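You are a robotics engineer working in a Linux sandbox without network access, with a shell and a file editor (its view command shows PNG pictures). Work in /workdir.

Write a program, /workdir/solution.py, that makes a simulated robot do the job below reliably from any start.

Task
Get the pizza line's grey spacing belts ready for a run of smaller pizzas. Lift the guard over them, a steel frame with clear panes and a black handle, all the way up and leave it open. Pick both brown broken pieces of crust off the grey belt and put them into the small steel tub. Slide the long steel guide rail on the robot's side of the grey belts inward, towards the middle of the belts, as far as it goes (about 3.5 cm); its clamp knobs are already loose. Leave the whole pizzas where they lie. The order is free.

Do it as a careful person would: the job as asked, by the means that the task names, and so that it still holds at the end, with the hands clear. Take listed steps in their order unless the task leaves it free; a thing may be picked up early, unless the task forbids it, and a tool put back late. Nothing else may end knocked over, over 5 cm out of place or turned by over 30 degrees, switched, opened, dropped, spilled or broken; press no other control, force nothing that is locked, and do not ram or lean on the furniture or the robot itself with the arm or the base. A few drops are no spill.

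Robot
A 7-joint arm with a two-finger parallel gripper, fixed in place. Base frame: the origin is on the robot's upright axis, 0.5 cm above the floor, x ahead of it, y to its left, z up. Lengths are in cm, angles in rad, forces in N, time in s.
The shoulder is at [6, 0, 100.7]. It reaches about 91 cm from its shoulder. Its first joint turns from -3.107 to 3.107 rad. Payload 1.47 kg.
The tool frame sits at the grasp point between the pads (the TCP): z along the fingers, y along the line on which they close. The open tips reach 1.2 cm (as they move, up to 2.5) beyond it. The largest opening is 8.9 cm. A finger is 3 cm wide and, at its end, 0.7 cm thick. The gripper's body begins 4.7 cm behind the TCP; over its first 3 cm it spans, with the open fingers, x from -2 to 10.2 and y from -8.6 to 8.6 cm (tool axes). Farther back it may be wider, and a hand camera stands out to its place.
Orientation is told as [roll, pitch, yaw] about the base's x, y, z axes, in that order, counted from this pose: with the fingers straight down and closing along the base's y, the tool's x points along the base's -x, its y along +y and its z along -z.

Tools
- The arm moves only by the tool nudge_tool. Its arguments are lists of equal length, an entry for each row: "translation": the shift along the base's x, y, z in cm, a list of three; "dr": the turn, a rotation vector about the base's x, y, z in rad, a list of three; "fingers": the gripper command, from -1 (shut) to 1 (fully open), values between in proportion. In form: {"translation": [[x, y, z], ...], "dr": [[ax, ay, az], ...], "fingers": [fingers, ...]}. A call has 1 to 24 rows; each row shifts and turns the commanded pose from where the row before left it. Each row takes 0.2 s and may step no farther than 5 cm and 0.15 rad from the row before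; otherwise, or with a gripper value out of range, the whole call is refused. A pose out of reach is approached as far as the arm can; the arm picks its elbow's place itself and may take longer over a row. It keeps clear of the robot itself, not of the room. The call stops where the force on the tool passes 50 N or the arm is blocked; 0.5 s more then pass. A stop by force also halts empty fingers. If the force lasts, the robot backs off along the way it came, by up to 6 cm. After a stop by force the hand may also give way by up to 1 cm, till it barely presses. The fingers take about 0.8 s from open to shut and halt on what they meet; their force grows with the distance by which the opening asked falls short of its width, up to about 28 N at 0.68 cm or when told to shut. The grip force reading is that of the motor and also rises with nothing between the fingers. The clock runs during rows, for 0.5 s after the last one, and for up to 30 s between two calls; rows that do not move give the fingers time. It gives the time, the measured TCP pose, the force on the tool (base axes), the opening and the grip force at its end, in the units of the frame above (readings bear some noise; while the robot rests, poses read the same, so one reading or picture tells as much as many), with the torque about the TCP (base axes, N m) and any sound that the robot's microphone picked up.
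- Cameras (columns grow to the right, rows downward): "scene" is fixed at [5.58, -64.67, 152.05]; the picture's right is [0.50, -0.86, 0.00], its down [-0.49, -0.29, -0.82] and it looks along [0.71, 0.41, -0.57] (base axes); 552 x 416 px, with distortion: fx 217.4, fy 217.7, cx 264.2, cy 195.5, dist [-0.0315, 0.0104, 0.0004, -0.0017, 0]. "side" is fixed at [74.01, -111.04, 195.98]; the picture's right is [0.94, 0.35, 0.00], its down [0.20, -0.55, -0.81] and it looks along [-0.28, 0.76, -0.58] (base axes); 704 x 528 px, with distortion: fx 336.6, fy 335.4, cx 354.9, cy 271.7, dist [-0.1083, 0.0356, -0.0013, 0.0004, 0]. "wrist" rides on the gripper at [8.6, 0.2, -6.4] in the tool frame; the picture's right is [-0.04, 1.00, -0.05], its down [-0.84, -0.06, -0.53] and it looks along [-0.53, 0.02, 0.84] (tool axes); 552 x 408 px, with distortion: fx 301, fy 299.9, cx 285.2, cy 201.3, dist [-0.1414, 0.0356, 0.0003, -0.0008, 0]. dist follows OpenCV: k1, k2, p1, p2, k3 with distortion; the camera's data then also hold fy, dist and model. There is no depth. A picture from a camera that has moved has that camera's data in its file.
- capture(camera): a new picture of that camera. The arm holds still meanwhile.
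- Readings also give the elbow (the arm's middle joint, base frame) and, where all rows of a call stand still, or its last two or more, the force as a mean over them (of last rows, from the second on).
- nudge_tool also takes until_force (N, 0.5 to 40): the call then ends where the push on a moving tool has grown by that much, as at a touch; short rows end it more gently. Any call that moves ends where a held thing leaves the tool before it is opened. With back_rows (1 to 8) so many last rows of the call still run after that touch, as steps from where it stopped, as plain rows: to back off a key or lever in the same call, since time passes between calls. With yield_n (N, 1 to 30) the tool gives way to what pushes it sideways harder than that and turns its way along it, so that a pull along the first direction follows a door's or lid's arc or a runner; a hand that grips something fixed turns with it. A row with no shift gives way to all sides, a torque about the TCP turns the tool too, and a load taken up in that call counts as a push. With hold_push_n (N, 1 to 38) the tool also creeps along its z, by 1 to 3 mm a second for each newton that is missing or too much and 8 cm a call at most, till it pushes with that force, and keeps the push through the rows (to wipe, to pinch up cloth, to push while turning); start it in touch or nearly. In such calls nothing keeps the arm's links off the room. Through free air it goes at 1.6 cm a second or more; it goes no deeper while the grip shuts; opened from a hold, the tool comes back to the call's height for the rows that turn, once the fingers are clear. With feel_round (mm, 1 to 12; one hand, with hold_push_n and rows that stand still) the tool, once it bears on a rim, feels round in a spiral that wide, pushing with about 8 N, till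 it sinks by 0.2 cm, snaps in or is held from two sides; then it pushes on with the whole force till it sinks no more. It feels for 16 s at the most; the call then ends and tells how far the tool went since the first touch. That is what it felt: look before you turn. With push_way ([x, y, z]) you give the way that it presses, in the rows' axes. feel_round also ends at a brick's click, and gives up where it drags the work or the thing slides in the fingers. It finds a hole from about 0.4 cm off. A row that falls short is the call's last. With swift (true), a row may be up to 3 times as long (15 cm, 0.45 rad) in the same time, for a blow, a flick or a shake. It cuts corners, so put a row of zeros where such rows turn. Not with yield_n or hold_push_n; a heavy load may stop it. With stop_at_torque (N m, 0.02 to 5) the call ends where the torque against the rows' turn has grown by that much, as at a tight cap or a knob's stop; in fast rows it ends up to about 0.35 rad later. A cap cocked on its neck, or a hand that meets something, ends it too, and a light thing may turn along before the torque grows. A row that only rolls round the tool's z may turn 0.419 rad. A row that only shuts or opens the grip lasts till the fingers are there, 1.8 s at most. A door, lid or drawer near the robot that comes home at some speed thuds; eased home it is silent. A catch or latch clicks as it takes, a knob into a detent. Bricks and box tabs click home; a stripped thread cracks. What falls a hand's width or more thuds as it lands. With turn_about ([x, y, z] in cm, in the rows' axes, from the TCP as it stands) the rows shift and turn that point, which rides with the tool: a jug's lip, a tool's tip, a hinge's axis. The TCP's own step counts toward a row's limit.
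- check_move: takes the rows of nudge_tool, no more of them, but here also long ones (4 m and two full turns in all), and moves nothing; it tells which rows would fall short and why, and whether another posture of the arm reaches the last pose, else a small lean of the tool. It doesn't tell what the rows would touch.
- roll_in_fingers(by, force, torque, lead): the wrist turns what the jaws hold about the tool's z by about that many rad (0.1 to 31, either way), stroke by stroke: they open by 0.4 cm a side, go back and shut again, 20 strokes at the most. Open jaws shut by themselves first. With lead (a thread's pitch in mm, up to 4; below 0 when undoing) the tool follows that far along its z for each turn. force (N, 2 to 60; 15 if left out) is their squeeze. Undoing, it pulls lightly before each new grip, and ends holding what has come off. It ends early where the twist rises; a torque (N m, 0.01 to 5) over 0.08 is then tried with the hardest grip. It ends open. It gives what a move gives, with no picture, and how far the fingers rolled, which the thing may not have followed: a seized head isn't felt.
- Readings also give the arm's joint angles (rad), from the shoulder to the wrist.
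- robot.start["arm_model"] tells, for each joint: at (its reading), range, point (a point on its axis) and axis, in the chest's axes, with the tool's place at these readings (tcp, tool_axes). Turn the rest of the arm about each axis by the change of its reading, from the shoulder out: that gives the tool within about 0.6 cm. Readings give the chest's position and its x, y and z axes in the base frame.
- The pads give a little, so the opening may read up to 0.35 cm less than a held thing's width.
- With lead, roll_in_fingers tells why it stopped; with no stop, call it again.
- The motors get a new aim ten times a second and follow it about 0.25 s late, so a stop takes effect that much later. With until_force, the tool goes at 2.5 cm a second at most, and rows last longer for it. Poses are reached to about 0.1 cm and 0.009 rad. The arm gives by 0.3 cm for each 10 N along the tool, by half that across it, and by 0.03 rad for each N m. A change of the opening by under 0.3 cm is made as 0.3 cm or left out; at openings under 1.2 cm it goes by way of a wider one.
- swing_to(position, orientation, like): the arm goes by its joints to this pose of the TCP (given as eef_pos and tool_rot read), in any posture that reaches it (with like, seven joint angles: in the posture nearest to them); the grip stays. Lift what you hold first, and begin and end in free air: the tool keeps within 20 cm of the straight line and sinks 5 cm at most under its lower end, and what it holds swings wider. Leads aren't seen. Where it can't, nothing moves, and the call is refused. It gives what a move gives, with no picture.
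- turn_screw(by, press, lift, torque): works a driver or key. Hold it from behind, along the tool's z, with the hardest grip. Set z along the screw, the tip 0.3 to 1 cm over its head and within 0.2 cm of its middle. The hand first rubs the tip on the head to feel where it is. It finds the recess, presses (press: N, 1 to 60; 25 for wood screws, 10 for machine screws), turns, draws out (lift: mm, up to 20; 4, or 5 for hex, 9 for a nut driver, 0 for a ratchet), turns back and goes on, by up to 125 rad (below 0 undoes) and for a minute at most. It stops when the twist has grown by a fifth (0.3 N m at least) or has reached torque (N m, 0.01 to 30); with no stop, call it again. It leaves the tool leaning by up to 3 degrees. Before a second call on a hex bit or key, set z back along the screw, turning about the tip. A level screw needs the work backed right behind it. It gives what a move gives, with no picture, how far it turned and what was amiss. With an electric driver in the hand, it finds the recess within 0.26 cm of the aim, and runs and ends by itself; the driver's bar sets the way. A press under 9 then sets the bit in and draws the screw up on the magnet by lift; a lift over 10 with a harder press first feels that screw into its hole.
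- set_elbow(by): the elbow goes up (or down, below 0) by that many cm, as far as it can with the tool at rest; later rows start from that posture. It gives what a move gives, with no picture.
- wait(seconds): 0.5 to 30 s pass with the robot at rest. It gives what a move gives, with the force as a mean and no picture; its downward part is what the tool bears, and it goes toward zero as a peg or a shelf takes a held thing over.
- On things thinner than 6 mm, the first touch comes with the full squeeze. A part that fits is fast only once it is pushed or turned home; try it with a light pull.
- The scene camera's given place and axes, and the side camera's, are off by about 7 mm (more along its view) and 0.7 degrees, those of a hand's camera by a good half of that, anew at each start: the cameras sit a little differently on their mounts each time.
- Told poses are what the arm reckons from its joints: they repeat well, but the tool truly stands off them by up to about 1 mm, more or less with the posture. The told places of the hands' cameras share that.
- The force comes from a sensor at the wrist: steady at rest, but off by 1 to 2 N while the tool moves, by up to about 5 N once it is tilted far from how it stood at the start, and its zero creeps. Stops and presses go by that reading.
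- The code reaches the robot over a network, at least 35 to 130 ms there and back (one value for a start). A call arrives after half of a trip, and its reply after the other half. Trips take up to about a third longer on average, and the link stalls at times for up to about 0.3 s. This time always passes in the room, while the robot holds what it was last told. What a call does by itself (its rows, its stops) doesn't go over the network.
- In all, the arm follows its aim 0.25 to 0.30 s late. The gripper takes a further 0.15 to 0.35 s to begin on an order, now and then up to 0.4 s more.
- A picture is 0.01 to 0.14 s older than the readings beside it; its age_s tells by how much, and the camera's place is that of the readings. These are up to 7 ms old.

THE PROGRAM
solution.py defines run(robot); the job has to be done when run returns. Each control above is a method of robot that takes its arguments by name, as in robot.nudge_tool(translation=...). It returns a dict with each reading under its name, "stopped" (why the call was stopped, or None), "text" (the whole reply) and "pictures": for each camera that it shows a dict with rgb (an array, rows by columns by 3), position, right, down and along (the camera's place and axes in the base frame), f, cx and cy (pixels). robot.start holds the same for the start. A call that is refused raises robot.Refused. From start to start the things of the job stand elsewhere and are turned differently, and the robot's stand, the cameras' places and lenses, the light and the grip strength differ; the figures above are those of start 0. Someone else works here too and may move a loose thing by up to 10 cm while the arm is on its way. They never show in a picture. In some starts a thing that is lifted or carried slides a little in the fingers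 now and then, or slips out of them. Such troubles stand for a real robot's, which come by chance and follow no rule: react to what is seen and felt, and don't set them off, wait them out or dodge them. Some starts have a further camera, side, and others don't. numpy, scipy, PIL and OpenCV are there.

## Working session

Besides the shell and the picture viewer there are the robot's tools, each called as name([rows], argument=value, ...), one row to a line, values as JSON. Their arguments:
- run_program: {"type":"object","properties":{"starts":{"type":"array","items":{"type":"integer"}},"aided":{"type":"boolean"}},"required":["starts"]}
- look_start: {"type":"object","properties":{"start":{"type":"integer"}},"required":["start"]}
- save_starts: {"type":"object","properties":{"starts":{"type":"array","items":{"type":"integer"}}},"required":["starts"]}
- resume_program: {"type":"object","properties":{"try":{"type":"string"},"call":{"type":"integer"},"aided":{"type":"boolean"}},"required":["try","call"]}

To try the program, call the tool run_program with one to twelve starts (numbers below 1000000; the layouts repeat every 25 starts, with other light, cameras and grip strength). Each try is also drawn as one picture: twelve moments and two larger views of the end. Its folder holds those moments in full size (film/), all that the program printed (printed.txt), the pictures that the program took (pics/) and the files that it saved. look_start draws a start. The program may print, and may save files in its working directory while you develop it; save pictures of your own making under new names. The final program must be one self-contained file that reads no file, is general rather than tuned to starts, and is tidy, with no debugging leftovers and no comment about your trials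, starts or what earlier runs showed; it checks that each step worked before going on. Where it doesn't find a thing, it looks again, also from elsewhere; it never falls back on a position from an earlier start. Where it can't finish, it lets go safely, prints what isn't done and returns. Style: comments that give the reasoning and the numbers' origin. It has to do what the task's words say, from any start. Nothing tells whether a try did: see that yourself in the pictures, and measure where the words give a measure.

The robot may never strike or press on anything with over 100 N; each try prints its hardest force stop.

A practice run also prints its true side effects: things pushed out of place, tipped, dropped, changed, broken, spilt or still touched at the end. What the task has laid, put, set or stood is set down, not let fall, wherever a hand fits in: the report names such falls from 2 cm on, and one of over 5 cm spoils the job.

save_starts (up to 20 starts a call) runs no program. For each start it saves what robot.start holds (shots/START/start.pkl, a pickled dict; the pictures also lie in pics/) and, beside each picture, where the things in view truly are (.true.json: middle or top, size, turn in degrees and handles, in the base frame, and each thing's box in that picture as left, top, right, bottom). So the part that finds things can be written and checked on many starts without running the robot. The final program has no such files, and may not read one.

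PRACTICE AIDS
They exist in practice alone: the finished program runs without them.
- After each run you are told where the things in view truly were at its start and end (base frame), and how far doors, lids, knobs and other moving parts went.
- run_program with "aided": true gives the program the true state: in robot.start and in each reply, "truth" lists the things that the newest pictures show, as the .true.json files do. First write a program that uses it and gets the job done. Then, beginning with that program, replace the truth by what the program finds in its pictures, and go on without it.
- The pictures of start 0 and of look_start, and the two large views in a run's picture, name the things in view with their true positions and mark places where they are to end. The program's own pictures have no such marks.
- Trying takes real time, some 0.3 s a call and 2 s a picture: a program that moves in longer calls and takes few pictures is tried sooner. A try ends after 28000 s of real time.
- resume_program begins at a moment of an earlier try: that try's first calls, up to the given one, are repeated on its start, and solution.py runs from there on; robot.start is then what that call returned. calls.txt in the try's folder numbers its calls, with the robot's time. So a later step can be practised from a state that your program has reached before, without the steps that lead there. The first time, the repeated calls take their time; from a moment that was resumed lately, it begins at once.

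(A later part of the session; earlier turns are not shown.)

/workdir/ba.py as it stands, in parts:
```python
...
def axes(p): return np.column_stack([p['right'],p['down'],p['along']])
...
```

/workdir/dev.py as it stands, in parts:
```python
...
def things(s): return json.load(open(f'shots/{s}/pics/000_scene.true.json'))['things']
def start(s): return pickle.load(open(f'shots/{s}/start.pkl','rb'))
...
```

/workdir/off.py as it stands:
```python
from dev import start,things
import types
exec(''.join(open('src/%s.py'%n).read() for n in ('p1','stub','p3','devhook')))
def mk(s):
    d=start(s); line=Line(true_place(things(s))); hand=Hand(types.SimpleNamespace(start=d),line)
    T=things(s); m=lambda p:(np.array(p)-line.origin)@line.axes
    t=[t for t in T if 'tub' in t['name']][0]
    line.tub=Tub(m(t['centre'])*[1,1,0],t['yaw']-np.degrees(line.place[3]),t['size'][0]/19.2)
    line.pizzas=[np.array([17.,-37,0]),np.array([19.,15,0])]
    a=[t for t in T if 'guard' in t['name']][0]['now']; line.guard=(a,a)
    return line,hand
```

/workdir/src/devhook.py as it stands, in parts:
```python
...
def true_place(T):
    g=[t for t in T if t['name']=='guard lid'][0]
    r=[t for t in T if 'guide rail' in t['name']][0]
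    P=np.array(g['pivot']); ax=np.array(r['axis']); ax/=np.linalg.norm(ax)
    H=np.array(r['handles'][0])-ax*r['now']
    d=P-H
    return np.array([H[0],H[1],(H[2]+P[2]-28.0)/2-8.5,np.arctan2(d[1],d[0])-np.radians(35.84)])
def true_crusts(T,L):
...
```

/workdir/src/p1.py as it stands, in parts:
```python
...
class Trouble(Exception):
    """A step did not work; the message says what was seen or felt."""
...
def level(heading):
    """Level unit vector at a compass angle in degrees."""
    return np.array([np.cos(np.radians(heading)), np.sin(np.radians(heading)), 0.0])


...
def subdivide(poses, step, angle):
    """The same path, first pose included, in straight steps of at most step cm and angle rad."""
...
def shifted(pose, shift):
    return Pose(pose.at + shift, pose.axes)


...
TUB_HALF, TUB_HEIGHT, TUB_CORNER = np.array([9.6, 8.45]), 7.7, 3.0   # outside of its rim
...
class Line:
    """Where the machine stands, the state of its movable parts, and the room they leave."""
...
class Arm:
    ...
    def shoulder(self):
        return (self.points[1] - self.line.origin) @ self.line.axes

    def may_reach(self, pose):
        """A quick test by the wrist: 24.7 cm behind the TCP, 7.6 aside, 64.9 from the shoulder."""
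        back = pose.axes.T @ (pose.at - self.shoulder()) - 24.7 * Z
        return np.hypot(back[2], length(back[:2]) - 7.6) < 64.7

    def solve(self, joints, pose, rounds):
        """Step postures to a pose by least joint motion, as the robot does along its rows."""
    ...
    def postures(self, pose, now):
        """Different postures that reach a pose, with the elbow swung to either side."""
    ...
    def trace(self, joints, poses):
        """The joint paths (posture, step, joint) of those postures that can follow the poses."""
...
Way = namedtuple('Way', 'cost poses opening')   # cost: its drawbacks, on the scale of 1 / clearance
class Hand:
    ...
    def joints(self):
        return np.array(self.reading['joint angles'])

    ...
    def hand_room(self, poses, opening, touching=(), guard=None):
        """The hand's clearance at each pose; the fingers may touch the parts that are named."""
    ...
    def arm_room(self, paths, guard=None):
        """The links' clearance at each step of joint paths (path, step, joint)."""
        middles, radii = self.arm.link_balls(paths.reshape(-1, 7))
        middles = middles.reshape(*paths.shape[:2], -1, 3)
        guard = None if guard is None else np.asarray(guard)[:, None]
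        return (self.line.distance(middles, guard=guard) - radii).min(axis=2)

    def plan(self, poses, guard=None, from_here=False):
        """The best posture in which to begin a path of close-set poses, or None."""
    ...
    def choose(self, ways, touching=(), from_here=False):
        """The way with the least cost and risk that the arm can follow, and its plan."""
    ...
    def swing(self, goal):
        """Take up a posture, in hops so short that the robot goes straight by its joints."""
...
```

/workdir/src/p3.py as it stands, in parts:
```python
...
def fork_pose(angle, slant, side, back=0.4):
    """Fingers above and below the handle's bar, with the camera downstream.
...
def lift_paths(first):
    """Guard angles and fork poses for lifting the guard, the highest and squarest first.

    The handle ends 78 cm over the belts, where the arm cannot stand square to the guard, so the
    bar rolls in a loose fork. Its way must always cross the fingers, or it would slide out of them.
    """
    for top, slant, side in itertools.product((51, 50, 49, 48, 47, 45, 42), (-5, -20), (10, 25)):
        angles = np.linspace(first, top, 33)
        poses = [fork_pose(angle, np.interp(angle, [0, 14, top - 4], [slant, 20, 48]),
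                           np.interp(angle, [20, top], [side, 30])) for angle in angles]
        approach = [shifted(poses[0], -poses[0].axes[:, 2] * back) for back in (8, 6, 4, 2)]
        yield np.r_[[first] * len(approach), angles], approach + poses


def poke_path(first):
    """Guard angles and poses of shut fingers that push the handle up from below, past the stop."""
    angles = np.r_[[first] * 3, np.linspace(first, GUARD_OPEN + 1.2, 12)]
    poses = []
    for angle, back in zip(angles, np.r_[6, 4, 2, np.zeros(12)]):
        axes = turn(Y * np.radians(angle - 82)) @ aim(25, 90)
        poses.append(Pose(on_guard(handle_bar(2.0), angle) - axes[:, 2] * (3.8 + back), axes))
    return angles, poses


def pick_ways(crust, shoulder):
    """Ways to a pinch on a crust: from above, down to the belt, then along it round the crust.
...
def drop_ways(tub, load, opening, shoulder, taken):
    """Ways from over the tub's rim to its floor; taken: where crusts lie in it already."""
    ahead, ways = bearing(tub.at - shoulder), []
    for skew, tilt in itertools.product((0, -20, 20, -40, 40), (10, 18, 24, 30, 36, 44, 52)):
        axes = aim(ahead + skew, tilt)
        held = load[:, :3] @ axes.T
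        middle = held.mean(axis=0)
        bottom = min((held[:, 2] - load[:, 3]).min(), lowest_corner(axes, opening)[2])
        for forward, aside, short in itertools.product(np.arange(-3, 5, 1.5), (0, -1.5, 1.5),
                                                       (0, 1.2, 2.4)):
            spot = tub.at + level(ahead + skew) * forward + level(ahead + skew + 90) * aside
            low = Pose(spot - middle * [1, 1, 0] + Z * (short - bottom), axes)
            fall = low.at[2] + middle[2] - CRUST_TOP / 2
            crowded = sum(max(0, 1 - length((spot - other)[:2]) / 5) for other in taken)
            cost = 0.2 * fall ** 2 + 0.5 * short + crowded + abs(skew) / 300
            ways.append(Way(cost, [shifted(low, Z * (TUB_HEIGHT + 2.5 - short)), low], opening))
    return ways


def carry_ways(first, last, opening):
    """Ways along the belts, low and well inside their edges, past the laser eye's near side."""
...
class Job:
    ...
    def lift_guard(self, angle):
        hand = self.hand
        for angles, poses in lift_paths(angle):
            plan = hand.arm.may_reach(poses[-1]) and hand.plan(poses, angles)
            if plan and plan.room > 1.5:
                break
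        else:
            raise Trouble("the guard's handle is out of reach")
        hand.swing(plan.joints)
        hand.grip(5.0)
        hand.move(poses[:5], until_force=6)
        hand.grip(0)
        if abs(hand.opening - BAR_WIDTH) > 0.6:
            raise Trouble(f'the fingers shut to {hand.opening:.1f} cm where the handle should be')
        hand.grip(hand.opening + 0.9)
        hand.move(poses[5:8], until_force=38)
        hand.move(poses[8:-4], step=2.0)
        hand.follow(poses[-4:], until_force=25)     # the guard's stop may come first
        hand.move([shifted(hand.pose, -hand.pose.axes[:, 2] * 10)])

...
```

```bash
cd /workdir && cat > tmp/d.py <<'E'
import sys; sys.path.insert(0,'.')
from off import *
for s in range(25):
    line,hand=mk(s); out=[]
    for slant,side in itertools.product((-5,-20,-30),(10,25,40)):
        A=np.linspace(0,35,24)
        poses=[fork_pose(a,np.interp(a,[0,8,20,44],[slant,slant,15,48]),side) for a in A]
        poses=[shifted(poses[0],-poses[0].axes[:,2]*b) for b in (6.5,4,2)]+poses
        p=hand.plan(poses,np.r_[0,0,0,A]); out.append(p.room if p else 0)
    tops=[]
    for slant,side in itertools.product((48,58),(30,42)):
        tops.append(max(t for t in np.arange(40,52.1,.5) if hand.arm.may_reach(fork_pose(t,slant,side))))
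    print(s,hand.arm.shoulder().round(0),np.degrees(line.place[3]).round(),np.round(out,1),np.array(tops))
for slant,side in itertools.product((-30,-20,-5,20,48,58),(10,25,30,42)):
    print(slant,side,[hand.hand_room([fork_pose(0,slant,side,b)],w,('handle',),[0]).round(2)[0].item() for b,w in ((.4,2.55),(.4,5),(.9,2.55))])
E
python3 tmp/d.py
```

```text
0 [-60. -45.  11.] -44.0 [4. 4. 4. 4. 4. 4. 4. 4. 4.] [47.5 48.  49.  49.5]
1 [-56. -46.  10.] -49.0 [4. 4. 4. 4. 4. 4. 4. 4. 4.] [47.5 48.  49.  49.5]
2 [-54. -41.  11.] -42.0 [4. 4. 4. 4. 4. 4. 4. 4. 4.] [49.  50.  51.  51.5]
3 [-54. -44.  10.] -5.0 [3.  4.  4.  3.1 4.  4.  4.  4.  4. ] [48.  49.  50.  50.5]
4 [-52. -45.  11.] -6.0 [2.9 4.  4.  2.8 4.  4.  3.6 4.  4. ] [48.  49.  50.  50.5]
5 [-52. -48.  10.] -7.0 [4. 4. 4. 4. 4. 4. 4. 4. 4.] [47.  48.  48.5 49.5]
6 [-58. -44.  11.] -52.0 [4. 4. 4. 4. 4. 4. 4. 4. 4.] [48.  48.5 49.5 50. ]
7 [-51. -39.  11.] -43.0 [4. 4. 4. 4. 4. 4. 4. 4. 4.] [50. 51. 52. 52.]
8 [-61. -39.  10.] -52.0 [4. 4. 4. 4. 4. 4. 4. 4. 4.] [48.5 49.  50.  50.5]
9 [-54. -43.  11.] -42.0 [4. 4. 4. 4. 4. 4. 4. 4. 4.] [48.5 49.5 50.  50.5]
10 [-57. -44.  10.] -43.0 [4. 4. 4. 4. 4. 4. 4. 4. 4.] [47.5 48.5 49.  49.5]
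11 [-53. -40.  10.] -41.0 [4. 4. 4. 4. 4. 4. 4. 4. 4.] [49.5 50.  51.  51.5]
12 [-49. -40.  10.] -48.0 [4. 4. 4. 4. 4. 4. 4. 4. 4.] [49.  50.  51.  51.5]
13 [-54. -33.  11.] -43.0 [4. 4. 0. 4. 4. 0. 4. 4. 4.] [51.  51.5 52.  52. ]
14 [-55. -40.  10.] -49.0 [4. 4. 4. 4. 4. 4. 4. 4. 4.] [49.  49.5 50.5 51. ]
15 [-59. -29.  11.] -43.0 [4. 0. 0. 4. 4. 0. 4. 4. 0.] [51.5 51.5 52.  52. ]
16 [-54. -46.  10.] -51.0 [4. 4. 4. 4. 4. 4. 4. 4. 4.] [47.  48.  48.5 49.5]
17 [-56. -42.  11.] -49.0 [4. 4. 4. 4. 4. 4. 4. 4. 4.] [49.  49.5 50.5 51. ]
18 [-52. -51.  12.] 4.0 [4.  2.1 4.  4.  2.2 4.  4.  2.2 4. ] [46.5 47.5 48.  49. ]
19 [-44. -23.  11.] -42.0 [0 0 0 0 0 0 0 0 0] [52. 52. 52. 52.]
20 [-53. -40.  11.] -50.0 [4. 4. 4. 4. 4. 4. 4. 4. 4.] [50.  50.5 51.5 52. ]
21 [-51. -40.  11.] -49.0 [4. 4. 4. 4. 4. 4. 4. 4. 4.] [50.  50.5 51.5 52. ]
22 [-60. -40.  11.] -44.0 [4. 4. 4. 4. 4. 4. 4. 4. 4.] [48.5 49.  50.  50.5]
23 [-53. -44.  11.] -51.0 [4. 4. 4. 4. 4. 4. 4. 4. 4.] [48.5 49.5 50.  51. ]
24 [-55. -44.  10.] -1.0 [1.9 4.  4.  2.1 4.  4.  3.  4.  4. ] [48.  48.5 49.5 50. ]
-30 10 [0.88, 0.46, 1.31]
-30 25 [0.74, 0.3, 1.13]
-30 30 [0.72, 0.28, 1.1]
-30 42 [0.73, 0.26, 1.06]
-20 10 [1.0, 0.78, 1.46]
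-20 25 [0.84, 0.61, 1.27]
-20 30 [0.82, 0.59, 1.23]
-20 42 [0.84, 0.57, 1.18]
-5 10 [1.3, 1.41, 1.79]
-5 25 [1.14, 1.23, 1.59]
-5 30 [1.12, 1.2, 1.55]
-5 42 [0.97, 1.19, 1.21]
20 10 [1.0, 0.78, 1.46]
20 25 [0.84, 0.61, 1.27]
20 30 [0.82, 0.59, 1.23]
20 42 [0.84, 0.57, 1.18]
48 10 [0.87, 0.1, 1.2]
48 25 [0.76, -0.02, 1.06]
48 30 [0.75, -0.04, 1.03]
48 42 [0.75, -0.05, 1.0]
58 10 [0.97, 0.04, 1.14]
58 25 [0.88, -0.05, 1.12]
58 30 [0.78, -0.07, 1.08]
58 42 [0.41, -0.38, 0.61]
```

```bash
cd /workdir && cat > tmp/d.py <<'E'
import sys; sys.path.insert(0,'.')
from off import *
for s in (19,13,15):
    line,hand=mk(s); print(line.guard, hand.arm.low,hand.arm.high)
    for slant,side,roll in itertools.product((-5,-20,-35),(-25,-10,10),(-90,)):
        A=np.linspace(0,50,34)
        poses=[fork_pose(a,np.interp(a,[0,4,18,44],[slant,slant,15,48]),np.interp(a,[20,50],[side,30])) for a in A]
        poses=[shifted(poses[0],-poses[0].axes[:,2]*b) for b in (6.5,4,2)]+poses
        G=np.r_[0,0,0,A]
        p=hand.plan(poses,G); f=hand.arm.postures(poses[0],hand.joints); print(s,slant,side,len(f),hand.arm.trace(f,poses).shape,p,hand.hand_room(poses,2.55,('handle',),G).min().round(2))
E
python3 tmp/d.py; python3 -c "
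from dev import *
print(start(0)['arm_model']['range'])"
```

```text
(-0.0, -0.0) [-2.97 -1.94 -2.97  0.03 -2.97 -1.2  -2.97] [2.97 1.98 2.97 2.85 2.97 2.5  2.97]
19 -5 -25 46 (33, 37, 7) Plan(room=np.float64(2.619064397294866), joints=array([ 1.44,  0.53, -0.42,  2.28, -0.84,  1.58,  1.12])) 0.75
19 -5 -10 43 (30, 37, 7) Plan(room=np.float64(2.0330285380544604), joints=array([ 1.48,  0.36, -0.35,  2.52, -1.04,  1.51,  1.26])) 0.75
19 -5 10 19 (0, 19, 7) None 0.74
19 -20 -25 50 (33, 37, 7) Plan(room=np.float64(2.62291275336372), joints=array([ 1.43,  0.29, -0.47,  2.35, -0.84,  1.48,  0.92])) 0.75
19 -20 -10 59 (39, 37, 7) Plan(room=np.float64(2.0229444041398077), joints=array([ 1.62,  0.07, -0.58,  2.61, -1.06,  1.41,  1.05])) 0.75
19 -20 10 8 (0, 34, 7) None 0.74
19 -35 -25 49 (32, 37, 7) Plan(room=np.float64(2.59786983507514), joints=array([ 1.43,  0.1 , -0.57,  2.38, -0.79,  1.41,  0.68])) 0.72
19 -35 -10 59 (42, 37, 7) Plan(room=np.float64(2.0373337293207374), joints=array([ 1.5 , -0.21, -0.58,  2.64, -1.05,  1.36,  0.82])) 0.75
19 -35 10 11 (0, 34, 7) None 0.74
(-0.0, -0.0) [-2.97 -1.94 -2.97  0.03 -2.97 -1.2  -2.97] [2.97 1.98 2.97 2.85 2.97 2.5  2.97]
13 -5 -25 41 (39, 37, 7) Plan(room=np.float64(4.0), joints=array([ 0.77,  0.69,  0.01,  1.91, -1.2 ,  1.71,  1.03])) 0.75
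13 -5 -10 43 (37, 37, 7) Plan(room=np.float64(4.0), joints=array([ 0.82,  0.51, -0.02,  2.22, -1.39,  1.55,  1.15])) 0.75
13 -5 10 52 (41, 37, 7) Plan(room=np.float64(4.0), joints=array([ 0.7 ,  0.32,  0.07,  2.58, -1.78,  1.45,  1.34])) 0.74
13 -20 -25 33 (32, 37, 7) Plan(room=np.float64(4.0), joints=array([ 0.72,  0.51,  0.01,  1.97, -1.1 ,  1.53,  0.81])) 0.75
13 -20 -10 52 (43, 37, 7) Plan(room=np.float64(4.0), joints=array([ 0.79,  0.3 , -0.07,  2.28, -1.3 ,  1.31,  0.93])) 0.75
13 -20 10 53 (40, 37, 7) Plan(room=np.float64(4.0), joints=array([ 0.63,  0.06,  0.01,  2.62, -1.74,  1.1 ,  1.15])) 0.74
13 -35 -25 41 (39, 37, 7) Plan(room=np.float64(4.0), joints=array([ 0.71,  0.39, -0.08,  1.98, -0.94,  1.37,  0.54])) 0.72
13 -35 -10 52 (44, 37, 7) Plan(room=np.float64(4.0), joints=array([ 0.64,  0.15, -0.03,  2.29, -1.15,  1.12,  0.65])) 0.75
13 -35 10 55 (39, 37, 7) Plan(room=np.float64(4.0), joints=array([ 0.54, -0.11, -0.08,  2.61, -1.6 ,  0.77,  0.88])) 0.74
(6.3, 6.3) [-2.97 -1.94 -2.97  0.03 -2.97 -1.2  -2.97] [2.97 1.98 2.97 2.85 2.97 2.5  2.97]
15 -5 -25 46 (36, 37, 7) Plan(room=np.float64(4.0), joints=array([ 0.72,  0.6 , -0.05,  2.06, -1.26,  1.61,  1.07])) 0.75
15 -5 -10 46 (39, 37, 7) Plan(room=np.float64(4.0), joints=array([ 0.69,  0.44, -0.  ,  2.35, -1.5 ,  1.5 ,  1.2 ])) 0.75
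15 -5 10 59 (38, 37, 7) Plan(room=np.float64(4.0), joints=array([ 0.43,  0.25,  0.18,  2.69, -1.95,  1.45,  1.38])) 0.74
15 -20 -25 51 (37, 37, 7) Plan(room=np.float64(4.0), joints=array([ 0.69,  0.42, -0.08,  2.11, -1.17,  1.43,  0.82])) 0.75
15 -20 -10 50 (36, 37, 7) Plan(room=np.float64(4.0), joints=array([ 0.66,  0.21, -0.07,  2.4 , -1.42,  1.24,  0.95])) 0.75
15 -20 10 47 (33, 37, 7) Plan(room=np.float64(4.0), joints=array([ 0.53, -0.03, -0.07,  2.71, -1.92,  1.03,  1.18])) 0.74
15 -35 -25 43 (35, 37, 7) Plan(room=np.float64(4.0), joints=array([ 0.61,  0.3 , -0.09,  2.11, -1.02,  1.29,  0.53])) 0.72
15 -35 -10 55 (40, 37, 7) Plan(room=np.float64(4.0), joints=array([ 0.64,  0.07, -0.17,  2.4 , -1.25,  1.02,  0.63])) 0.75
15 -35 10 62 (38, 37, 7) Plan(room=np.float64(4.0), joints=array([ 0.36, -0.18, -0.09,  2.67, -1.77,  0.66,  0.88])) 0.74
[[-3.05433, 3.05433], [-2.02458, 2.05949], [-3.05433, 3.05433], [-0.05236, 3.15905], [-3.05433, 3.05433], [-1.65806, 3.10669], [-3.05433, 3.05433]]
```

```bash
cd /workdir && cat > tmp/d.py <<'E'
import sys; sys.path.insert(0,'.')
from off import *
line,hand=mk(0); line.guard=(52,52)
c=sorted(true_crusts(things(0),Line(true_place(things(0)))),key=lambda c:c.at[0])[1]
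way,plan=hand.choose(pick_ways(c,hand.arm.shoulder()),('belts',))
ab,low,p=way.poses
ends=c.at+Z*.65+np.outer(np.linspace(-.5,.5,5),level(c.heading)*(c.length-1.3)); hand.load=np.c_[(ends-p.at)@p.axes,np.full(5,.65)]
drop,pl=hand.choose(drop_ways(line.tub,hand.load,c.width+1.2,hand.arm.shoulder(),[]),('belts',))
print(pl)
ov,lo=drop.poses
for w in carry_ways(ab,ov,3)[1:4]:
    q=plan.joints[None]; print(w.poses[2].at)
    for P in subdivide(w.poses+[lo],1,.06):
        q0=q; q,r=hand.arm.solve(q,P,5)
        if not r[0] or np.abs(q-q0).max()>.2 or np.random.rand()<.1: print(P.at,q,r,hand.arm_room(q[None]),hand.hand_room([P],3))
E
python3 tmp/d.py
```

```text
Plan(room=np.float64(4.0), joints=array([-0.93,  1.07, -0.25,  0.49, -0.02,  1.01,  0.4 ]))
[ 11. -33.   8.]
[ 11.   -18.23   8.  ] [[-0.44  0.82  0.23  0.99 -0.61  1.02  1.  ]] [ True] [[4.]] [1.95]
[ 11.33 -46.94  13.75] [[-0.96  0.5   0.28  1.39 -0.42  0.8   0.56]] [ True] [[4.]] [6.1]
[ 16.53 -61.93  13.75] [[-1.03  0.78  0.17  0.97 -0.43  0.87  0.55]] [ True] [[4.]] [3.3]
[ 11. -33.   8.]
[ 11.   -25.12   8.  ] [[-0.47  0.59  0.08  1.44 -0.82  0.66  1.2 ]] [ True] [[4.]] [2.5]
[ 11.   -35.6    9.15] [[-0.65  0.48  0.08  1.6  -0.77  0.51  1.05]] [ True] [[4.]] [3.65]
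[ 11.   -37.33   9.92] [[-0.69  0.46  0.09  1.62 -0.75  0.5   1.01]] [ True] [[4.]] [4.42]
[ 11.   -42.53  12.22] [[-0.8   0.41  0.12  1.64 -0.66  0.48  0.86]] [ True] [[4.]] [6.1]
[ 11.   -44.27  12.99] [[-0.83  0.4   0.13  1.64 -0.63  0.48  0.81]] [ True] [[4.]] [6.1]
[ 18.48 -67.55  13.75] [[-1.02  1.07  0.11  0.47 -0.37  1.04  0.48]] [ True] [[4.]] [4.5]
[ 18.48 -67.55   6.34] [[-1.04  0.97  0.09  0.86 -0.42  0.76  0.59]] [ True] [[4.]] [2.09]
[ 11. -33.   8.]
[ 14.32 -14.66   8.09] [[-0.26  0.76 -0.14  1.29 -1.25  0.35  1.55]] [ True] [[4.]] [3.48]
[ 12.33 -16.8    8.04] [[-0.24  0.69 -0.11  1.37 -1.15  0.52  1.54]] [ True] [[4.]] [3.42]
[ 11.   -28.08   8.  ] [[-0.34  0.53 -0.16  1.6  -1.16  0.46  1.56]] [ True] [[4.]] [2.77]
[ 11.   -36.47   9.53] [[-0.46  0.45 -0.2   1.7  -1.17  0.32  1.49]] [ True] [[4.]] [4.44]
[ 11.   -39.93  11.07] [[-0.53  0.41 -0.19  1.72 -1.13  0.28  1.4 ]] [ True] [[4.]] [5.97]
[ 12.63 -50.68  13.75] [[-0.8   0.42 -0.05  1.65 -0.76  0.3   0.96]] [ True] [[4.]] [5.12]
[ 12.95 -51.62  13.75] [[-0.82  0.44 -0.03  1.62 -0.73  0.32  0.92]] [ True] [[4.]] [4.44]
[ 14.9  -57.24  13.75] [[-0.94  0.55  0.05  1.42 -0.56  0.48  0.74]] [ True] [[4.]] [2.5]
[ 15.88 -60.05  13.75] [[-0.98  0.63  0.07  1.28 -0.49  0.58  0.67]] [ True] [[4.]] [2.82]
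[ 16.53 -61.93  13.75] [[-1.    0.69  0.09  1.17 -0.46  0.65  0.63]] [ True] [[4.]] [3.4]
[ 18.48 -67.55  13.75] [[-1.01  1.06  0.1   0.48 -0.36  1.03  0.48]] [ True] [[4.]] [4.5]
[ 18.48 -67.55   7.26] [[-1.04  0.96  0.09  0.83 -0.41  0.79  0.58]] [ True] [[4.]] [2.09]
[ 18.48 -67.55   5.41] [[-1.04  0.97  0.08  0.88 -0.42  0.74  0.6 ]] [ True] [[4.]] [1.69]
```

```bash
cd /workdir && cat > ed.py <<'E'
class Ed:
    def __init__(s,f): s.f=f; s.s=open(f).read()
    def rep(s,a,b):
        assert s.s.count(a)>=1,('missing',a)
        s.s=s.s.replace(a,b,1); return s
    def between(s,a,b,new):
        i=s.s.index(a); j=s.s.index(b,i) if b else len(s.s); s.s=s.s[:i]+new+s.s[j:]; return s
    def __enter__(s): return s
    def __exit__(s,t,*a):
        if t is None: open(s.f,'w').write(s.s)
E
python3 - <<'E'
from ed import Ed
with Ed('src/p1.py') as e:
    e.rep("- 7.6) < 64.7","- 7.6) < 64.4")
with Ed('src/p3.py') as e:
    e.between("    for top, slant, side in","def poke_path",'''    for top, side in itertools.product((51, 50, 49, 48, 47, 45, 42), (10, -10, 25, -25, 40)):
        angles = np.linspace(first, top, 33)
        poses = [fork_pose(angle, np.interp(angle, [4, 18, top - 3], [-5, 15, 55]),
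                           np.interp(angle, [20, top], [side, 32])) for angle in angles]
        approach = [shifted(poses[0], -poses[0].axes[:, 2] * back) for back in (8, 6, 4, 2)]
        yield np.r_[[first] * len(approach), angles], approach + poses


''')
    e.between("        for angles, poses in lift_paths(angle):","        hand.swing(plan.joints)",'''        lifts = [(hand.plan(poses, angles), angles, poses) for angles, poses in lift_paths(angle)
                 if hand.arm.may_reach(poses[-1])]
        lifts = [lift for lift in lifts if lift[0]]
        if not lifts:
            raise Trouble("the guard's handle is out of reach")
        plan, _, poses = max(lifts, key=lambda lift: lift[1][-1] + 2 * min(lift[0].room, 2.5))
''')
    e.rep("            ways.append(Way(cost, [shifted(low, Z * (TUB_HEIGHT + 2.5 - short)), low], opening))",
"""            over = shifted(low, Z * (TUB_HEIGHT + 2.5 - short) - level(ahead + skew) * tilt / 12)
            ways.append(Way(cost, [over, low], opening))""")
E
export OMP_NUM_THREADS=1; (python3 t9.py 0 8 19 1 2 3 4 6 7 9 10 11 > tmp/a.txt 2>&1 & python3 t9.py 18 13 14 15 16 17 20 21 22 23 24 > tmp/b.txt 2>&1; wait); cat tmp/a.txt tmp/b.txt | cut -c1-150
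```

```text
0 lift 6.3 48.0 [ 0.98  0.17 -0.14] 4.0 0.74 t0.1
  pick tilt 30 head 6 slide 2.0 [-0.45 -0.05  0.2 ] [2.3 2.5 3.  3.  3.  3.  2.9 2.8 2. ] 4.0 [-0.09  0.74 -0.29  1.16 -0.01  0.77  0.41] t0.2
  drop tilt 30 head -35 [ 2.45 -1.73  0.65] 1.0 carry (array([ 11., -33.,   8.]), np.float64(2.1), np.float64(4.0)) t1.1
  pick tilt 63 head 4 slide 5.0 [0.54 0.04 0.18] [3.6 2.9 2.3 1.9 1.9 2.1 1.4 1.4 1.4 1.4 1.  0.9] 2.7 [-0.28  0.82 -0.16  1.21 -1.31  0.23  1.56] t1.
  drop tilt 36 head -35 [ 2.45 -1.73  1.35] 0.8 carry (array([ 11., -33.,   8.]), np.float64(2.4), np.float64(4.0)) t1.6
8 lift 8.7 49.0 [ 0.98  0.17 -0.12] 4.0 0.74 t0.1
  pick tilt 30 head 6 slide 2.0 [-0.45 -0.05  0.2 ] [2.3 2.5 3.  3.  3.  3.  2.9 2.8 2. ] 4.0 [-0.3   0.63 -0.28  1.31  0.01  0.72  0.31] t0.3
  drop tilt 30 head -40 [ 2.3  -1.93  0.65] 0.9 carry (array([ 11., -33.,   8.]), np.float64(2.3), np.float64(4.0)) t1.1
  pick tilt 63 head 4 slide 3.5 [0.54 0.04 0.18] [2.5 2.2 2.  1.8 2.  2.3 1.4 1.4 1.3 1.  0.9] 3.5 [-0.73  0.8   0.19  1.22 -1.53  0.28  1.52] t1.3
  drop tilt 36 head -40 [ 2.3  -1.93  1.35] 0.8 carry (array([ 11., -33.,   8.]), np.float64(2.5), np.float64(4.0)) t1.7
19 lift -0.0 51.0 [ 0.98 -0.17 -0.09] 2.0 0.78 t0.1
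  pick tilt 12 head 6 slide 3.5 [-1.39 -0.15  0.2 ] [2.2 2.3 2.1 2.2 2.5 3.  3.1 3.4 3.2 2.8 2.6] 4.0 [-0.41  0.02 -0.09  2.03 -0.03  0.88  0.14] t0.3
  drop tilt 10 head -20 [ 1.41 -0.52  0.74] 1.6 carry (array([  5.31, -64.87,  13.21]), np.float64(2.5), np.float64(4.0)) t1.3
  pick tilt 63 head 16 slide 5.0 [0.52 0.15 0.18] [3.5 3.2 3.  2.8 2.9 2.3 1.4 1.4 1.4 1.2 0.9 0.9] 4.0 [-1.99  0.71  1.4   2.1  -2.43  0.26  1.74] t3
  drop tilt 10 head -20 [0.   0.   1.91] 1.8 carry (array([ 11., -33.,   8.]), np.float64(2.7), np.float64(4.0)) t1.5
1 lift 7.9 48.0 [ 0.98  0.17 -0.13] 4.0 0.74 t0.1
  pick tilt 30 head 6 slide 2.0 [-0.45 -0.05  0.2 ] [2.3 2.5 3.  3.  3.  3.  2.9 2.8 2. ] 4.0 [-0.01  0.6  -0.4   1.38  0.01  0.72  0.44] t0.3
  drop tilt 18 head -59 [ 0.76 -1.29  1.17] 1.3 carry (array([ 11., -33.,   8.]), np.float64(2.4), np.float64(4.0)) t1.5
  pick tilt 63 head 16 slide 5.0 [0.52 0.15 0.18] [3.5 3.2 3.  2.8 2.9 2.3 1.4 1.4 1.4 1.2 0.9 0.9] 4.0 [-0.07  0.79 -0.71  1.37 -1.38 -0.26  1.79] t1
  drop tilt 10 head -59 [-2.06  0.53  1.91] 1.0 carry (array([ 11., -33.,   8.]), np.float64(2.6), np.float64(4.0)) t1.6
2 lift 8.1 50.0 [ 0.98  0.17 -0.12] 4.0 0.74 t0.1
  pick tilt 12 head 6 slide 3.5 [-1.39 -0.15  0.2 ] [2.2 2.3 2.1 2.2 2.5 3.  3.1 3.4 3.2 2.8 2.6] 4.0 [-0.16  0.57 -0.15  1.26  0.01  1.11  0.35] t0.2
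  drop tilt 10 head -44 [ 1.09 -1.04  0.74] 1.7 carry None t1.1
  pick tilt 63 head 16 slide 5.0 [0.52 0.15 0.18] [3.5 3.2 3.  2.8 2.9 2.3 1.4 1.4 1.4 1.2 0.9 0.9] 4.0 [ 0.22  0.84 -1.04  1.63 -0.99 -0.5   1.52] t1
  drop tilt 10 head -4 [-2.99  0.19  1.91] 1.1 carry (array([ 11., -33.,   8.]), np.float64(2.6), np.float64(4.0)) t1.5
3 lift 6.6 49.0 [ 0.98  0.17 -0.14] 4.0 0.74 t0.1
  pick tilt 12 head 6 slide 3.5 [-1.39 -0.15  0.2 ] [2.2 2.3 2.1 2.2 2.5 3.  3.1 3.4 3.2 2.8 2.6] 4.0 [ 0.43  0.61 -0.    1.19 -0.09  1.15  0.44] t0.2
  drop tilt 18 head -60 [ 0.76 -1.29  0.91] 1.5 carry (array([ 11., -33.,   8.]), np.float64(2.1), np.float64(4.0)) t1.5
  pick tilt 63 head 16 slide 5.0 [0.52 0.15 0.18] [3.5 3.2 3.  2.8 2.9 2.3 1.4 1.4 1.4 1.2 0.9 0.9] 4.0 [ 0.88  0.79 -0.96  1.63 -0.98 -0.4   1.48] t1
  drop tilt 18 head -60 [0.   0.   1.77] 1.6 carry (array([ 11., -33.,   8.]), np.float64(2.5), np.float64(4.0)) t1.6
4 lift -0.0 49.0 [ 0.98  0.17 -0.09] 4.0 0.74 t0.1
  pick tilt 12 head 6 slide 3.5 [-1.39 -0.15  0.2 ] [2.2 2.3 2.1 2.2 2.5 3.  3.1 3.4 3.2 2.8 2.6] 4.0 [ 0.46  0.57 -0.03  1.26 -0.08  1.12  0.47] t0.3
  drop tilt 18 head -40 [ 1.15 -0.96  0.91] 1.3 carry (array([ 11., -33.,   8.]), np.float64(2.2), np.float64(4.0)) t1.4
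  pick tilt 63 head 16 slide 5.0 [0.52 0.15 0.18] [3.5 3.2 3.  2.8 2.9 2.3 1.4 1.4 1.4 1.2 0.9 0.9] 4.0 [ 0.97  0.8  -1.04  1.7  -0.93 -0.42  1.48] t1
  drop tilt 10 head -40 [-1.15  0.96  1.91] 1.1 carry None t1.5
6 lift -0.0 49.0 [ 0.98  0.17 -0.09] 4.0 0.74 t0.1
  pick tilt 30 head 6 slide 2.0 [-0.45 -0.05  0.2 ] [2.3 2.5 3.  3.  3.  3.  2.9 2.8 2. ] 4.0 [-0.17  0.62 -0.32  1.36 -0.02  0.71  0.42] t0.3
  drop tilt 18 head -21 [ 1.4  -0.54  1.17] 2.2 carry (array([ 11., -33.,   8.]), np.float64(2.4), np.float64(4.0)) t1.2
  pick tilt 63 head 16 slide 5.0 [0.52 0.15 0.18] [3.5 3.2 3.  2.8 2.9 2.3 1.4 1.4 1.4 1.2 0.9 0.9] 3.8 [-0.72  0.73  0.17  1.33 -1.79  0.08  1.7 ] t1
  drop tilt 10 head -21 [-1.4   0.54  1.91] 1.5 carry (array([ 11., -33.,   8.]), np.float64(2.3), np.float64(4.0)) t1.4
7 lift -0.0 51.0 [ 0.98  0.17 -0.09] 4.0 0.74 t0.1
  pick tilt 12 head 6 slide 3.5 [-1.39 -0.15  0.2 ] [2.2 2.3 2.1 2.2 2.5 3.  3.1 3.4 3.2 2.8 2.6] 4.0 [-0.26  0.41 -0.01  1.51 -0.08  1.02  0.4 ] t0.3
  drop tilt 10 head -45 [ 1.05 -1.07  0.74] 1.7 carry (array([ 11., -33.,   8.]), np.float64(2.3), np.float64(4.0)) t1.2
  pick tilt 63 head 16 slide 5.0 [0.52 0.15 0.18] [3.5 3.2 3.  2.8 2.9 2.3 1.4 1.4 1.4 1.2 0.9 0.9] 4.0 [-0.74  0.47  0.33  1.67 -2.36  0.12  2.25] t1
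  drop tilt 10 head -45 [0.   0.   1.91] 1.9 carry (array([ 11., -33.,   8.]), np.float64(2.7), np.float64(4.0)) t1.5
9 lift 7.5 49.0 [ 0.98  0.17 -0.13] 4.0 0.74 t0.1
  pick tilt 12 head 6 slide 3.5 [-1.39 -0.15  0.2 ] [2.2 2.3 2.1 2.2 2.5 3.  3.1 3.4 3.2 2.8 2.6] 4.0 [-0.14  0.62 -0.13  1.19 -0.    1.14  0.38] t0.2
  drop tilt 10 head -64 [ 0.66 -1.35  0.74] 1.2 carry (array([ 11., -33.,   8.]), np.float64(2.3), np.float64(4.0)) t1.6
  pick tilt 63 head 16 slide 5.0 [0.52 0.15 0.18] [3.5 3.2 3.  2.8 2.9 2.3 1.4 1.4 1.4 1.2 0.9 0.9] 4.0 [ 0.22  0.81 -0.96  1.6  -1.01 -0.43  1.52] t1
  drop tilt 10 head -44 [0.   0.   1.91] 1.3 carry (array([ 11., -33.,   8.]), np.float64(2.7), np.float64(4.0)) t1.6
10 lift 9.6 48.0 [ 0.98  0.17 -0.11] 4.0 0.74 t0.1
  pick tilt 30 head 6 slide 2.0 [-0.45 -0.05  0.2 ] [2.3 2.5 3.  3.  3.  3.  2.9 2.8 2. ] 4.0 [ 0.03  0.61 -0.37  1.35  0.01  0.72  0.41] t0.3
  drop tilt 18 head -62 [ 0.72 -1.32  1.17] 1.6 carry (array([ 11., -33.,   8.]), np.float64(2.4), np.float64(4.0)) t1.5
  pick tilt 63 head 16 slide 5.0 [0.52 0.15 0.18] [3.5 3.2 3.  2.8 2.9 2.3 1.4 1.4 1.4 1.2 0.9 0.9] 3.9 [-0.57  0.71  0.18  1.35 -1.76  0.09  1.68] t1
  drop tilt 10 head -62 [0.   0.   1.91] 1.6 carry None t1.5
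11 lift 6.7 50.0 [ 0.98  0.17 -0.13] 4.0 0.74 t0.1
  pick tilt 12 head 6 slide 3.5 [-1.39 -0.15  0.2 ] [2.2 2.3 2.1 2.2 2.5 3.  3.1 3.4 3.2 2.8 2.6] 4.0 [-0.12  0.5  -0.17  1.38  0.01  1.08  0.34] t0.2
  drop tilt 24 head 17 [2.87 0.87 1.17] 1.2 carry (array([  8., -33.,   8.]), np.float64(2.5), np.float64(4.0)) t1.5
  pick tilt 63 head 16 slide 5.0 [0.52 0.15 0.18] [3.5 3.2 3.  2.8 2.9 2.3 1.4 1.4 1.4 1.2 0.9 0.9] 4.0 [-0.69  0.53  0.31  1.59 -2.21  0.1   2.08] t1
  drop tilt 24 head 17 [1.44 0.44 1.65] 1.5 carry (array([ 11., -33.,   8.]), np.float64(2.5), np.float64(4.0)) t1.6
18 lift 6.7 47.0 [ 0.9   0.42 -0.12] 2.1 0.7 t0.3
  pick tilt 30 head 6 slide 2.0 [-0.45 -0.05  0.2 ] [2.3 2.5 3.  3.  3.  3.  2.9 2.8 2. ] 4.0 [ 1.01  0.61 -0.4   1.41 -0.06  0.71  0.58] t0.3
  drop tilt 18 head -34 [ 1.25 -0.83  1.17] 2.0 carry (array([ 11., -33.,   8.]), np.float64(2.4), np.float64(4.0)) t1.6
  pick tilt 63 head 16 slide 5.0 [0.52 0.15 0.18] [3.5 3.2 3.  2.8 2.9 2.3 1.4 1.4 1.4 1.2 0.9 0.9] 4.0 [ 1.11  0.82 -0.88  1.57 -0.88 -0.26  1.44] t1
  drop tilt 10 head -14 [-1.81 -1.1   1.91] 1.3 carry (array([ 11., -33.,   8.]), np.float64(2.4), np.float64(4.0)) t1.5
13 lift -0.0 51.0 [ 0.98  0.17 -0.09] 4.0 0.74 t0.1
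  pick tilt 12 head 6 slide 3.5 [-1.39 -0.15  0.2 ] [2.2 2.3 2.1 2.2 2.5 3.  3.1 3.4 3.2 2.8 2.6] 4.0 [-0.38  0.46 -0.01  1.45 -0.05  1.04  0.27] t0.3
  drop tilt 24 head -27 [ 2.68 -1.36  1.17] 1.0 carry None t1.1
  pick tilt 63 head 16 slide 5.0 [0.52 0.15 0.18] [3.5 3.2 3.  2.8 2.9 2.3 1.4 1.4 1.4 1.2 0.9 0.9] 4.0 [-1.07  0.61  0.6   1.59 -2.3   0.1   1.97] t1
  drop tilt 24 head -27 [ 1.34 -0.68  1.65] 1.4 carry None t1.1
14 lift 6.4 50.0 [ 0.98  0.17 -0.14] 4.0 0.74 t0.1
  pick tilt 12 head 6 slide 3.5 [-1.39 -0.15  0.2 ] [2.2 2.3 2.1 2.2 2.5 3.  3.1 3.4 3.2 2.8 2.6] 4.0 [-0.39  0.59 -0.03  1.2  -0.06  1.15  0.36] t0.2
  drop tilt 18 head -62 [ 0.7  -1.33  0.91] 1.5 carry None t1.2
  pick tilt 63 head 16 slide 5.0 [0.52 0.15 0.18] [3.5 3.2 3.  2.8 2.9 2.3 1.4 1.4 1.4 1.2 0.9 0.9] 4.0 [-0.    0.78 -0.93  1.58 -1.06 -0.45  1.51] t1
  drop tilt 10 head -22 [-2.78  1.14  1.91] 1.1 carry (array([ 11., -33.,   8.]), np.float64(2.6), np.float64(4.0)) t1.3
15 lift 6.3 51.0 [ 0.98  0.17 -0.14] 4.0 0.74 t0.1
  pick tilt 12 head 6 slide 3.5 [-1.39 -0.15  0.2 ] [2.2 2.3 2.1 2.2 2.5 3.  3.1 3.4 3.2 2.8 2.6] 4.0 [-0.42  0.56 -0.08  1.28  0.01  1.09  0.16] t0.2
  drop tilt 24 head -52 [ 1.86 -2.35  1.17] 1.4 carry (array([ 11., -33.,   8.]), np.float64(2.3), np.float64(4.0)) t1.5
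  pick tilt 63 head 16 slide 5.0 [0.52 0.15 0.18] [3.5 3.2 3.  2.8 2.9 2.3 1.4 1.4 1.4 1.2 0.9 0.9] 4.0 [-1.06  0.72  0.51  1.41 -2.14 -0.01  1.76] t1
  drop tilt 10 head -32 [-1.28  0.79  1.91] 1.0 carry (array([ 11., -33.,   8.]), np.float64(2.7), np.float64(4.0)) t1.5
16 lift -0.0 48.0 [ 0.98  0.17 -0.09] 4.0 0.74 t0.1
  pick tilt 30 head 6 slide 2.0 [-0.45 -0.05  0.2 ] [2.3 2.5 3.  3.  3.  3.  2.9 2.8 2. ] 4.0 [-0.07  0.54 -0.34  1.45 -0.08  0.71  0.51] t0.3
  drop tilt 24 head 23 [1.38 0.59 0.91] 1.2 carry None t1.2
  pick tilt 63 head 16 slide 5.0 [0.52 0.15 0.18] [3.5 3.2 3.  2.8 2.9 2.3 1.4 1.4 1.4 1.2 0.9 0.9] 4.0 [ 0.01  0.76 -0.8   1.55 -1.02 -0.28  1.47] t1
  drop tilt 24 head -37 [ 1.2  -0.9   1.65] 1.2 carry (array([ 11., -33.,   8.]), np.float64(2.8), np.float64(4.0)) t1.5
17 lift -0.0 50.0 [ 0.98  0.17 -0.09] 4.0 0.74 t0.1
  pick tilt 12 head 6 slide 3.5 [-1.39 -0.15  0.2 ] [2.2 2.3 2.1 2.2 2.5 3.  3.1 3.4 3.2 2.8 2.6] 4.0 [-0.36  0.69 -0.04  1.09 -0.05  1.17  0.37] t0.2
  drop tilt 18 head -1 [ 1.5  -0.03  0.91] 1.5 carry (array([ 11., -33.,   8.]), np.float64(2.0), np.float64(4.0)) t1.3
  pick tilt 63 head 16 slide 5.0 [0.52 0.15 0.18] [3.5 3.2 3.  2.8 2.9 2.3 1.4 1.4 1.4 1.2 0.9 0.9] 4.0 [-0.01  0.85 -0.91  1.49 -1.09 -0.43  1.59] t1
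  drop tilt 18 head -1 [0.   0.   1.77] 1.5 carry (array([ 11., -33.,   8.]), np.float64(2.6), np.float64(4.0)) t1.4
20 lift -0.0 51.0 [ 0.98  0.17 -0.09] 4.0 0.74 t0.1
  pick tilt 12 head 6 slide 3.5 [-1.39 -0.15  0.2 ] [2.2 2.3 2.1 2.2 2.5 3.  3.1 3.4 3.2 2.8 2.6] 4.0 [-0.33  0.51 -0.11  1.38 -0.02  1.06  0.36] t0.3
  drop tilt 10 head -5 [ 1.49 -0.13  0.74] 1.9 carry (array([ 11., -33.,   8.]), np.float64(1.9), np.float64(4.0)) t1.1
  pick tilt 63 head 16 slide 5.0 [0.52 0.15 0.18] [3.5 3.2 3.  2.8 2.9 2.3 1.4 1.4 1.4 1.2 0.9 0.9] 3.9 [ 0.13  0.83 -1.08  1.73 -0.91 -0.55  1.44] t1
  drop tilt 10 head -5 [-1.49  0.13  1.91] 1.4 carry (array([ 11., -33.,   8.]), np.float64(2.4), np.float64(4.0)) t1.5
21 lift -0.0 51.0 [ 0.98  0.17 -0.09] 4.0 0.74 t0.1
  pick tilt 12 head 6 slide 3.5 [-1.39 -0.15  0.2 ] [2.2 2.3 2.1 2.2 2.5 3.  3.1 3.4 3.2 2.8 2.6] 4.0 [-0.3   0.44 -0.1   1.48 -0.04  1.03  0.39] t0.3
  drop tilt 18 head -22 [ 1.39 -0.56  0.91] 1.4 carry (array([  8., -33.,   8.]), np.float64(2.5), np.float64(4.0)) t1.4
  pick tilt 63 head 16 slide 5.0 [0.52 0.15 0.18] [3.5 3.2 3.  2.8 2.9 2.3 1.4 1.4 1.4 1.2 0.9 0.9] 4.0 [-0.76  0.48  0.24  1.65 -2.34  0.12  2.26] t2
  drop tilt 18 head -22 [0.   0.   1.77] 1.3 carry (array([ 11., -33.,   8.]), np.float64(2.8), np.float64(4.0)) t1.4
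22 lift -0.0 49.0 [ 0.98  0.17 -0.09] 4.0 0.74 t0.1
  pick tilt 30 head 6 slide 2.0 [-0.45 -0.05  0.2 ] [2.3 2.5 3.  3.  3.  3.  2.9 2.8 2. ] 4.0 [-0.12  0.61 -0.28  1.35 -0.01  0.7   0.36] t0.3
  drop tilt 24 head -0 [-1.5   1.5   2.11] 0.7 carry (array([ 11., -33.,   8.]), np.float64(2.4), np.float64(4.0)) t1.7
  pick tilt 63 head 16 slide 5.0 [0.52 0.15 0.18] [3.5 3.2 3.  2.8 2.9 2.3 1.4 1.4 1.4 1.2 0.9 0.9] 2.6 [-0.72  0.77  0.28  1.3  -1.76  0.06  1.58] t1
  drop tilt 30 head -60 [-1.3  -0.75  2.71] 0.9 carry None t1.5
23 lift 9.0 49.0 [ 0.98  0.17 -0.12] 4.0 0.74 t0.1
  pick tilt 12 head 6 slide 3.5 [-1.39 -0.15  0.2 ] [2.2 2.3 2.1 2.2 2.5 3.  3.1 3.4 3.2 2.8 2.6] 4.0 [-0.35  0.58 -0.01  1.25 -0.09  1.12  0.45] t0.2
  drop tilt 36 head -38 [ 3.53 -2.8   1.66] 1.2 carry (array([ 11., -33.,   8.]), np.float64(2.2), np.float64(4.0)) t1.1
  pick tilt 63 head 16 slide 5.0 [0.52 0.15 0.18] [3.5 3.2 3.  2.8 2.9 2.3 1.4 1.4 1.4 1.2 0.9 0.9] 4.0 [ 0.16  0.83 -1.05  1.66 -0.96 -0.45  1.53] t1
  drop tilt 24 head 2 [-1.5  -0.04  1.65] 0.8 carry None t1.1
24 lift 10.4 49.0 [ 0.98  0.17 -0.11] 4.0 0.74 t0.1
  pick tilt 12 head 6 slide 3.5 [-1.39 -0.15  0.2 ] [2.2 2.3 2.1 2.2 2.5 3.  3.1 3.4 3.2 2.8 2.6] 4.0 [ 0.48  0.65  0.01  1.11 -0.1   1.19  0.43] t0.2
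  drop tilt 10 head -22 [ 1.39 -0.57  0.74] 1.5 carry (array([  8., -33.,   8.]), np.float64(2.5), np.float64(4.0)) t1.3
  pick tilt 63 head 16 slide 5.0 [0.52 0.15 0.18] [3.5 3.2 3.  2.8 2.9 2.3 1.4 1.4 1.4 1.2 0.9 0.9] 4.0 [ 0.87  0.77 -0.87  1.57 -1.04 -0.36  1.49] t1
  drop tilt 10 head -22 [-0.    0.    1.91] 1.7 carry (array([ 11., -33.,   8.]), np.float64(2.9), np.float64(4.0)) t1.5
```

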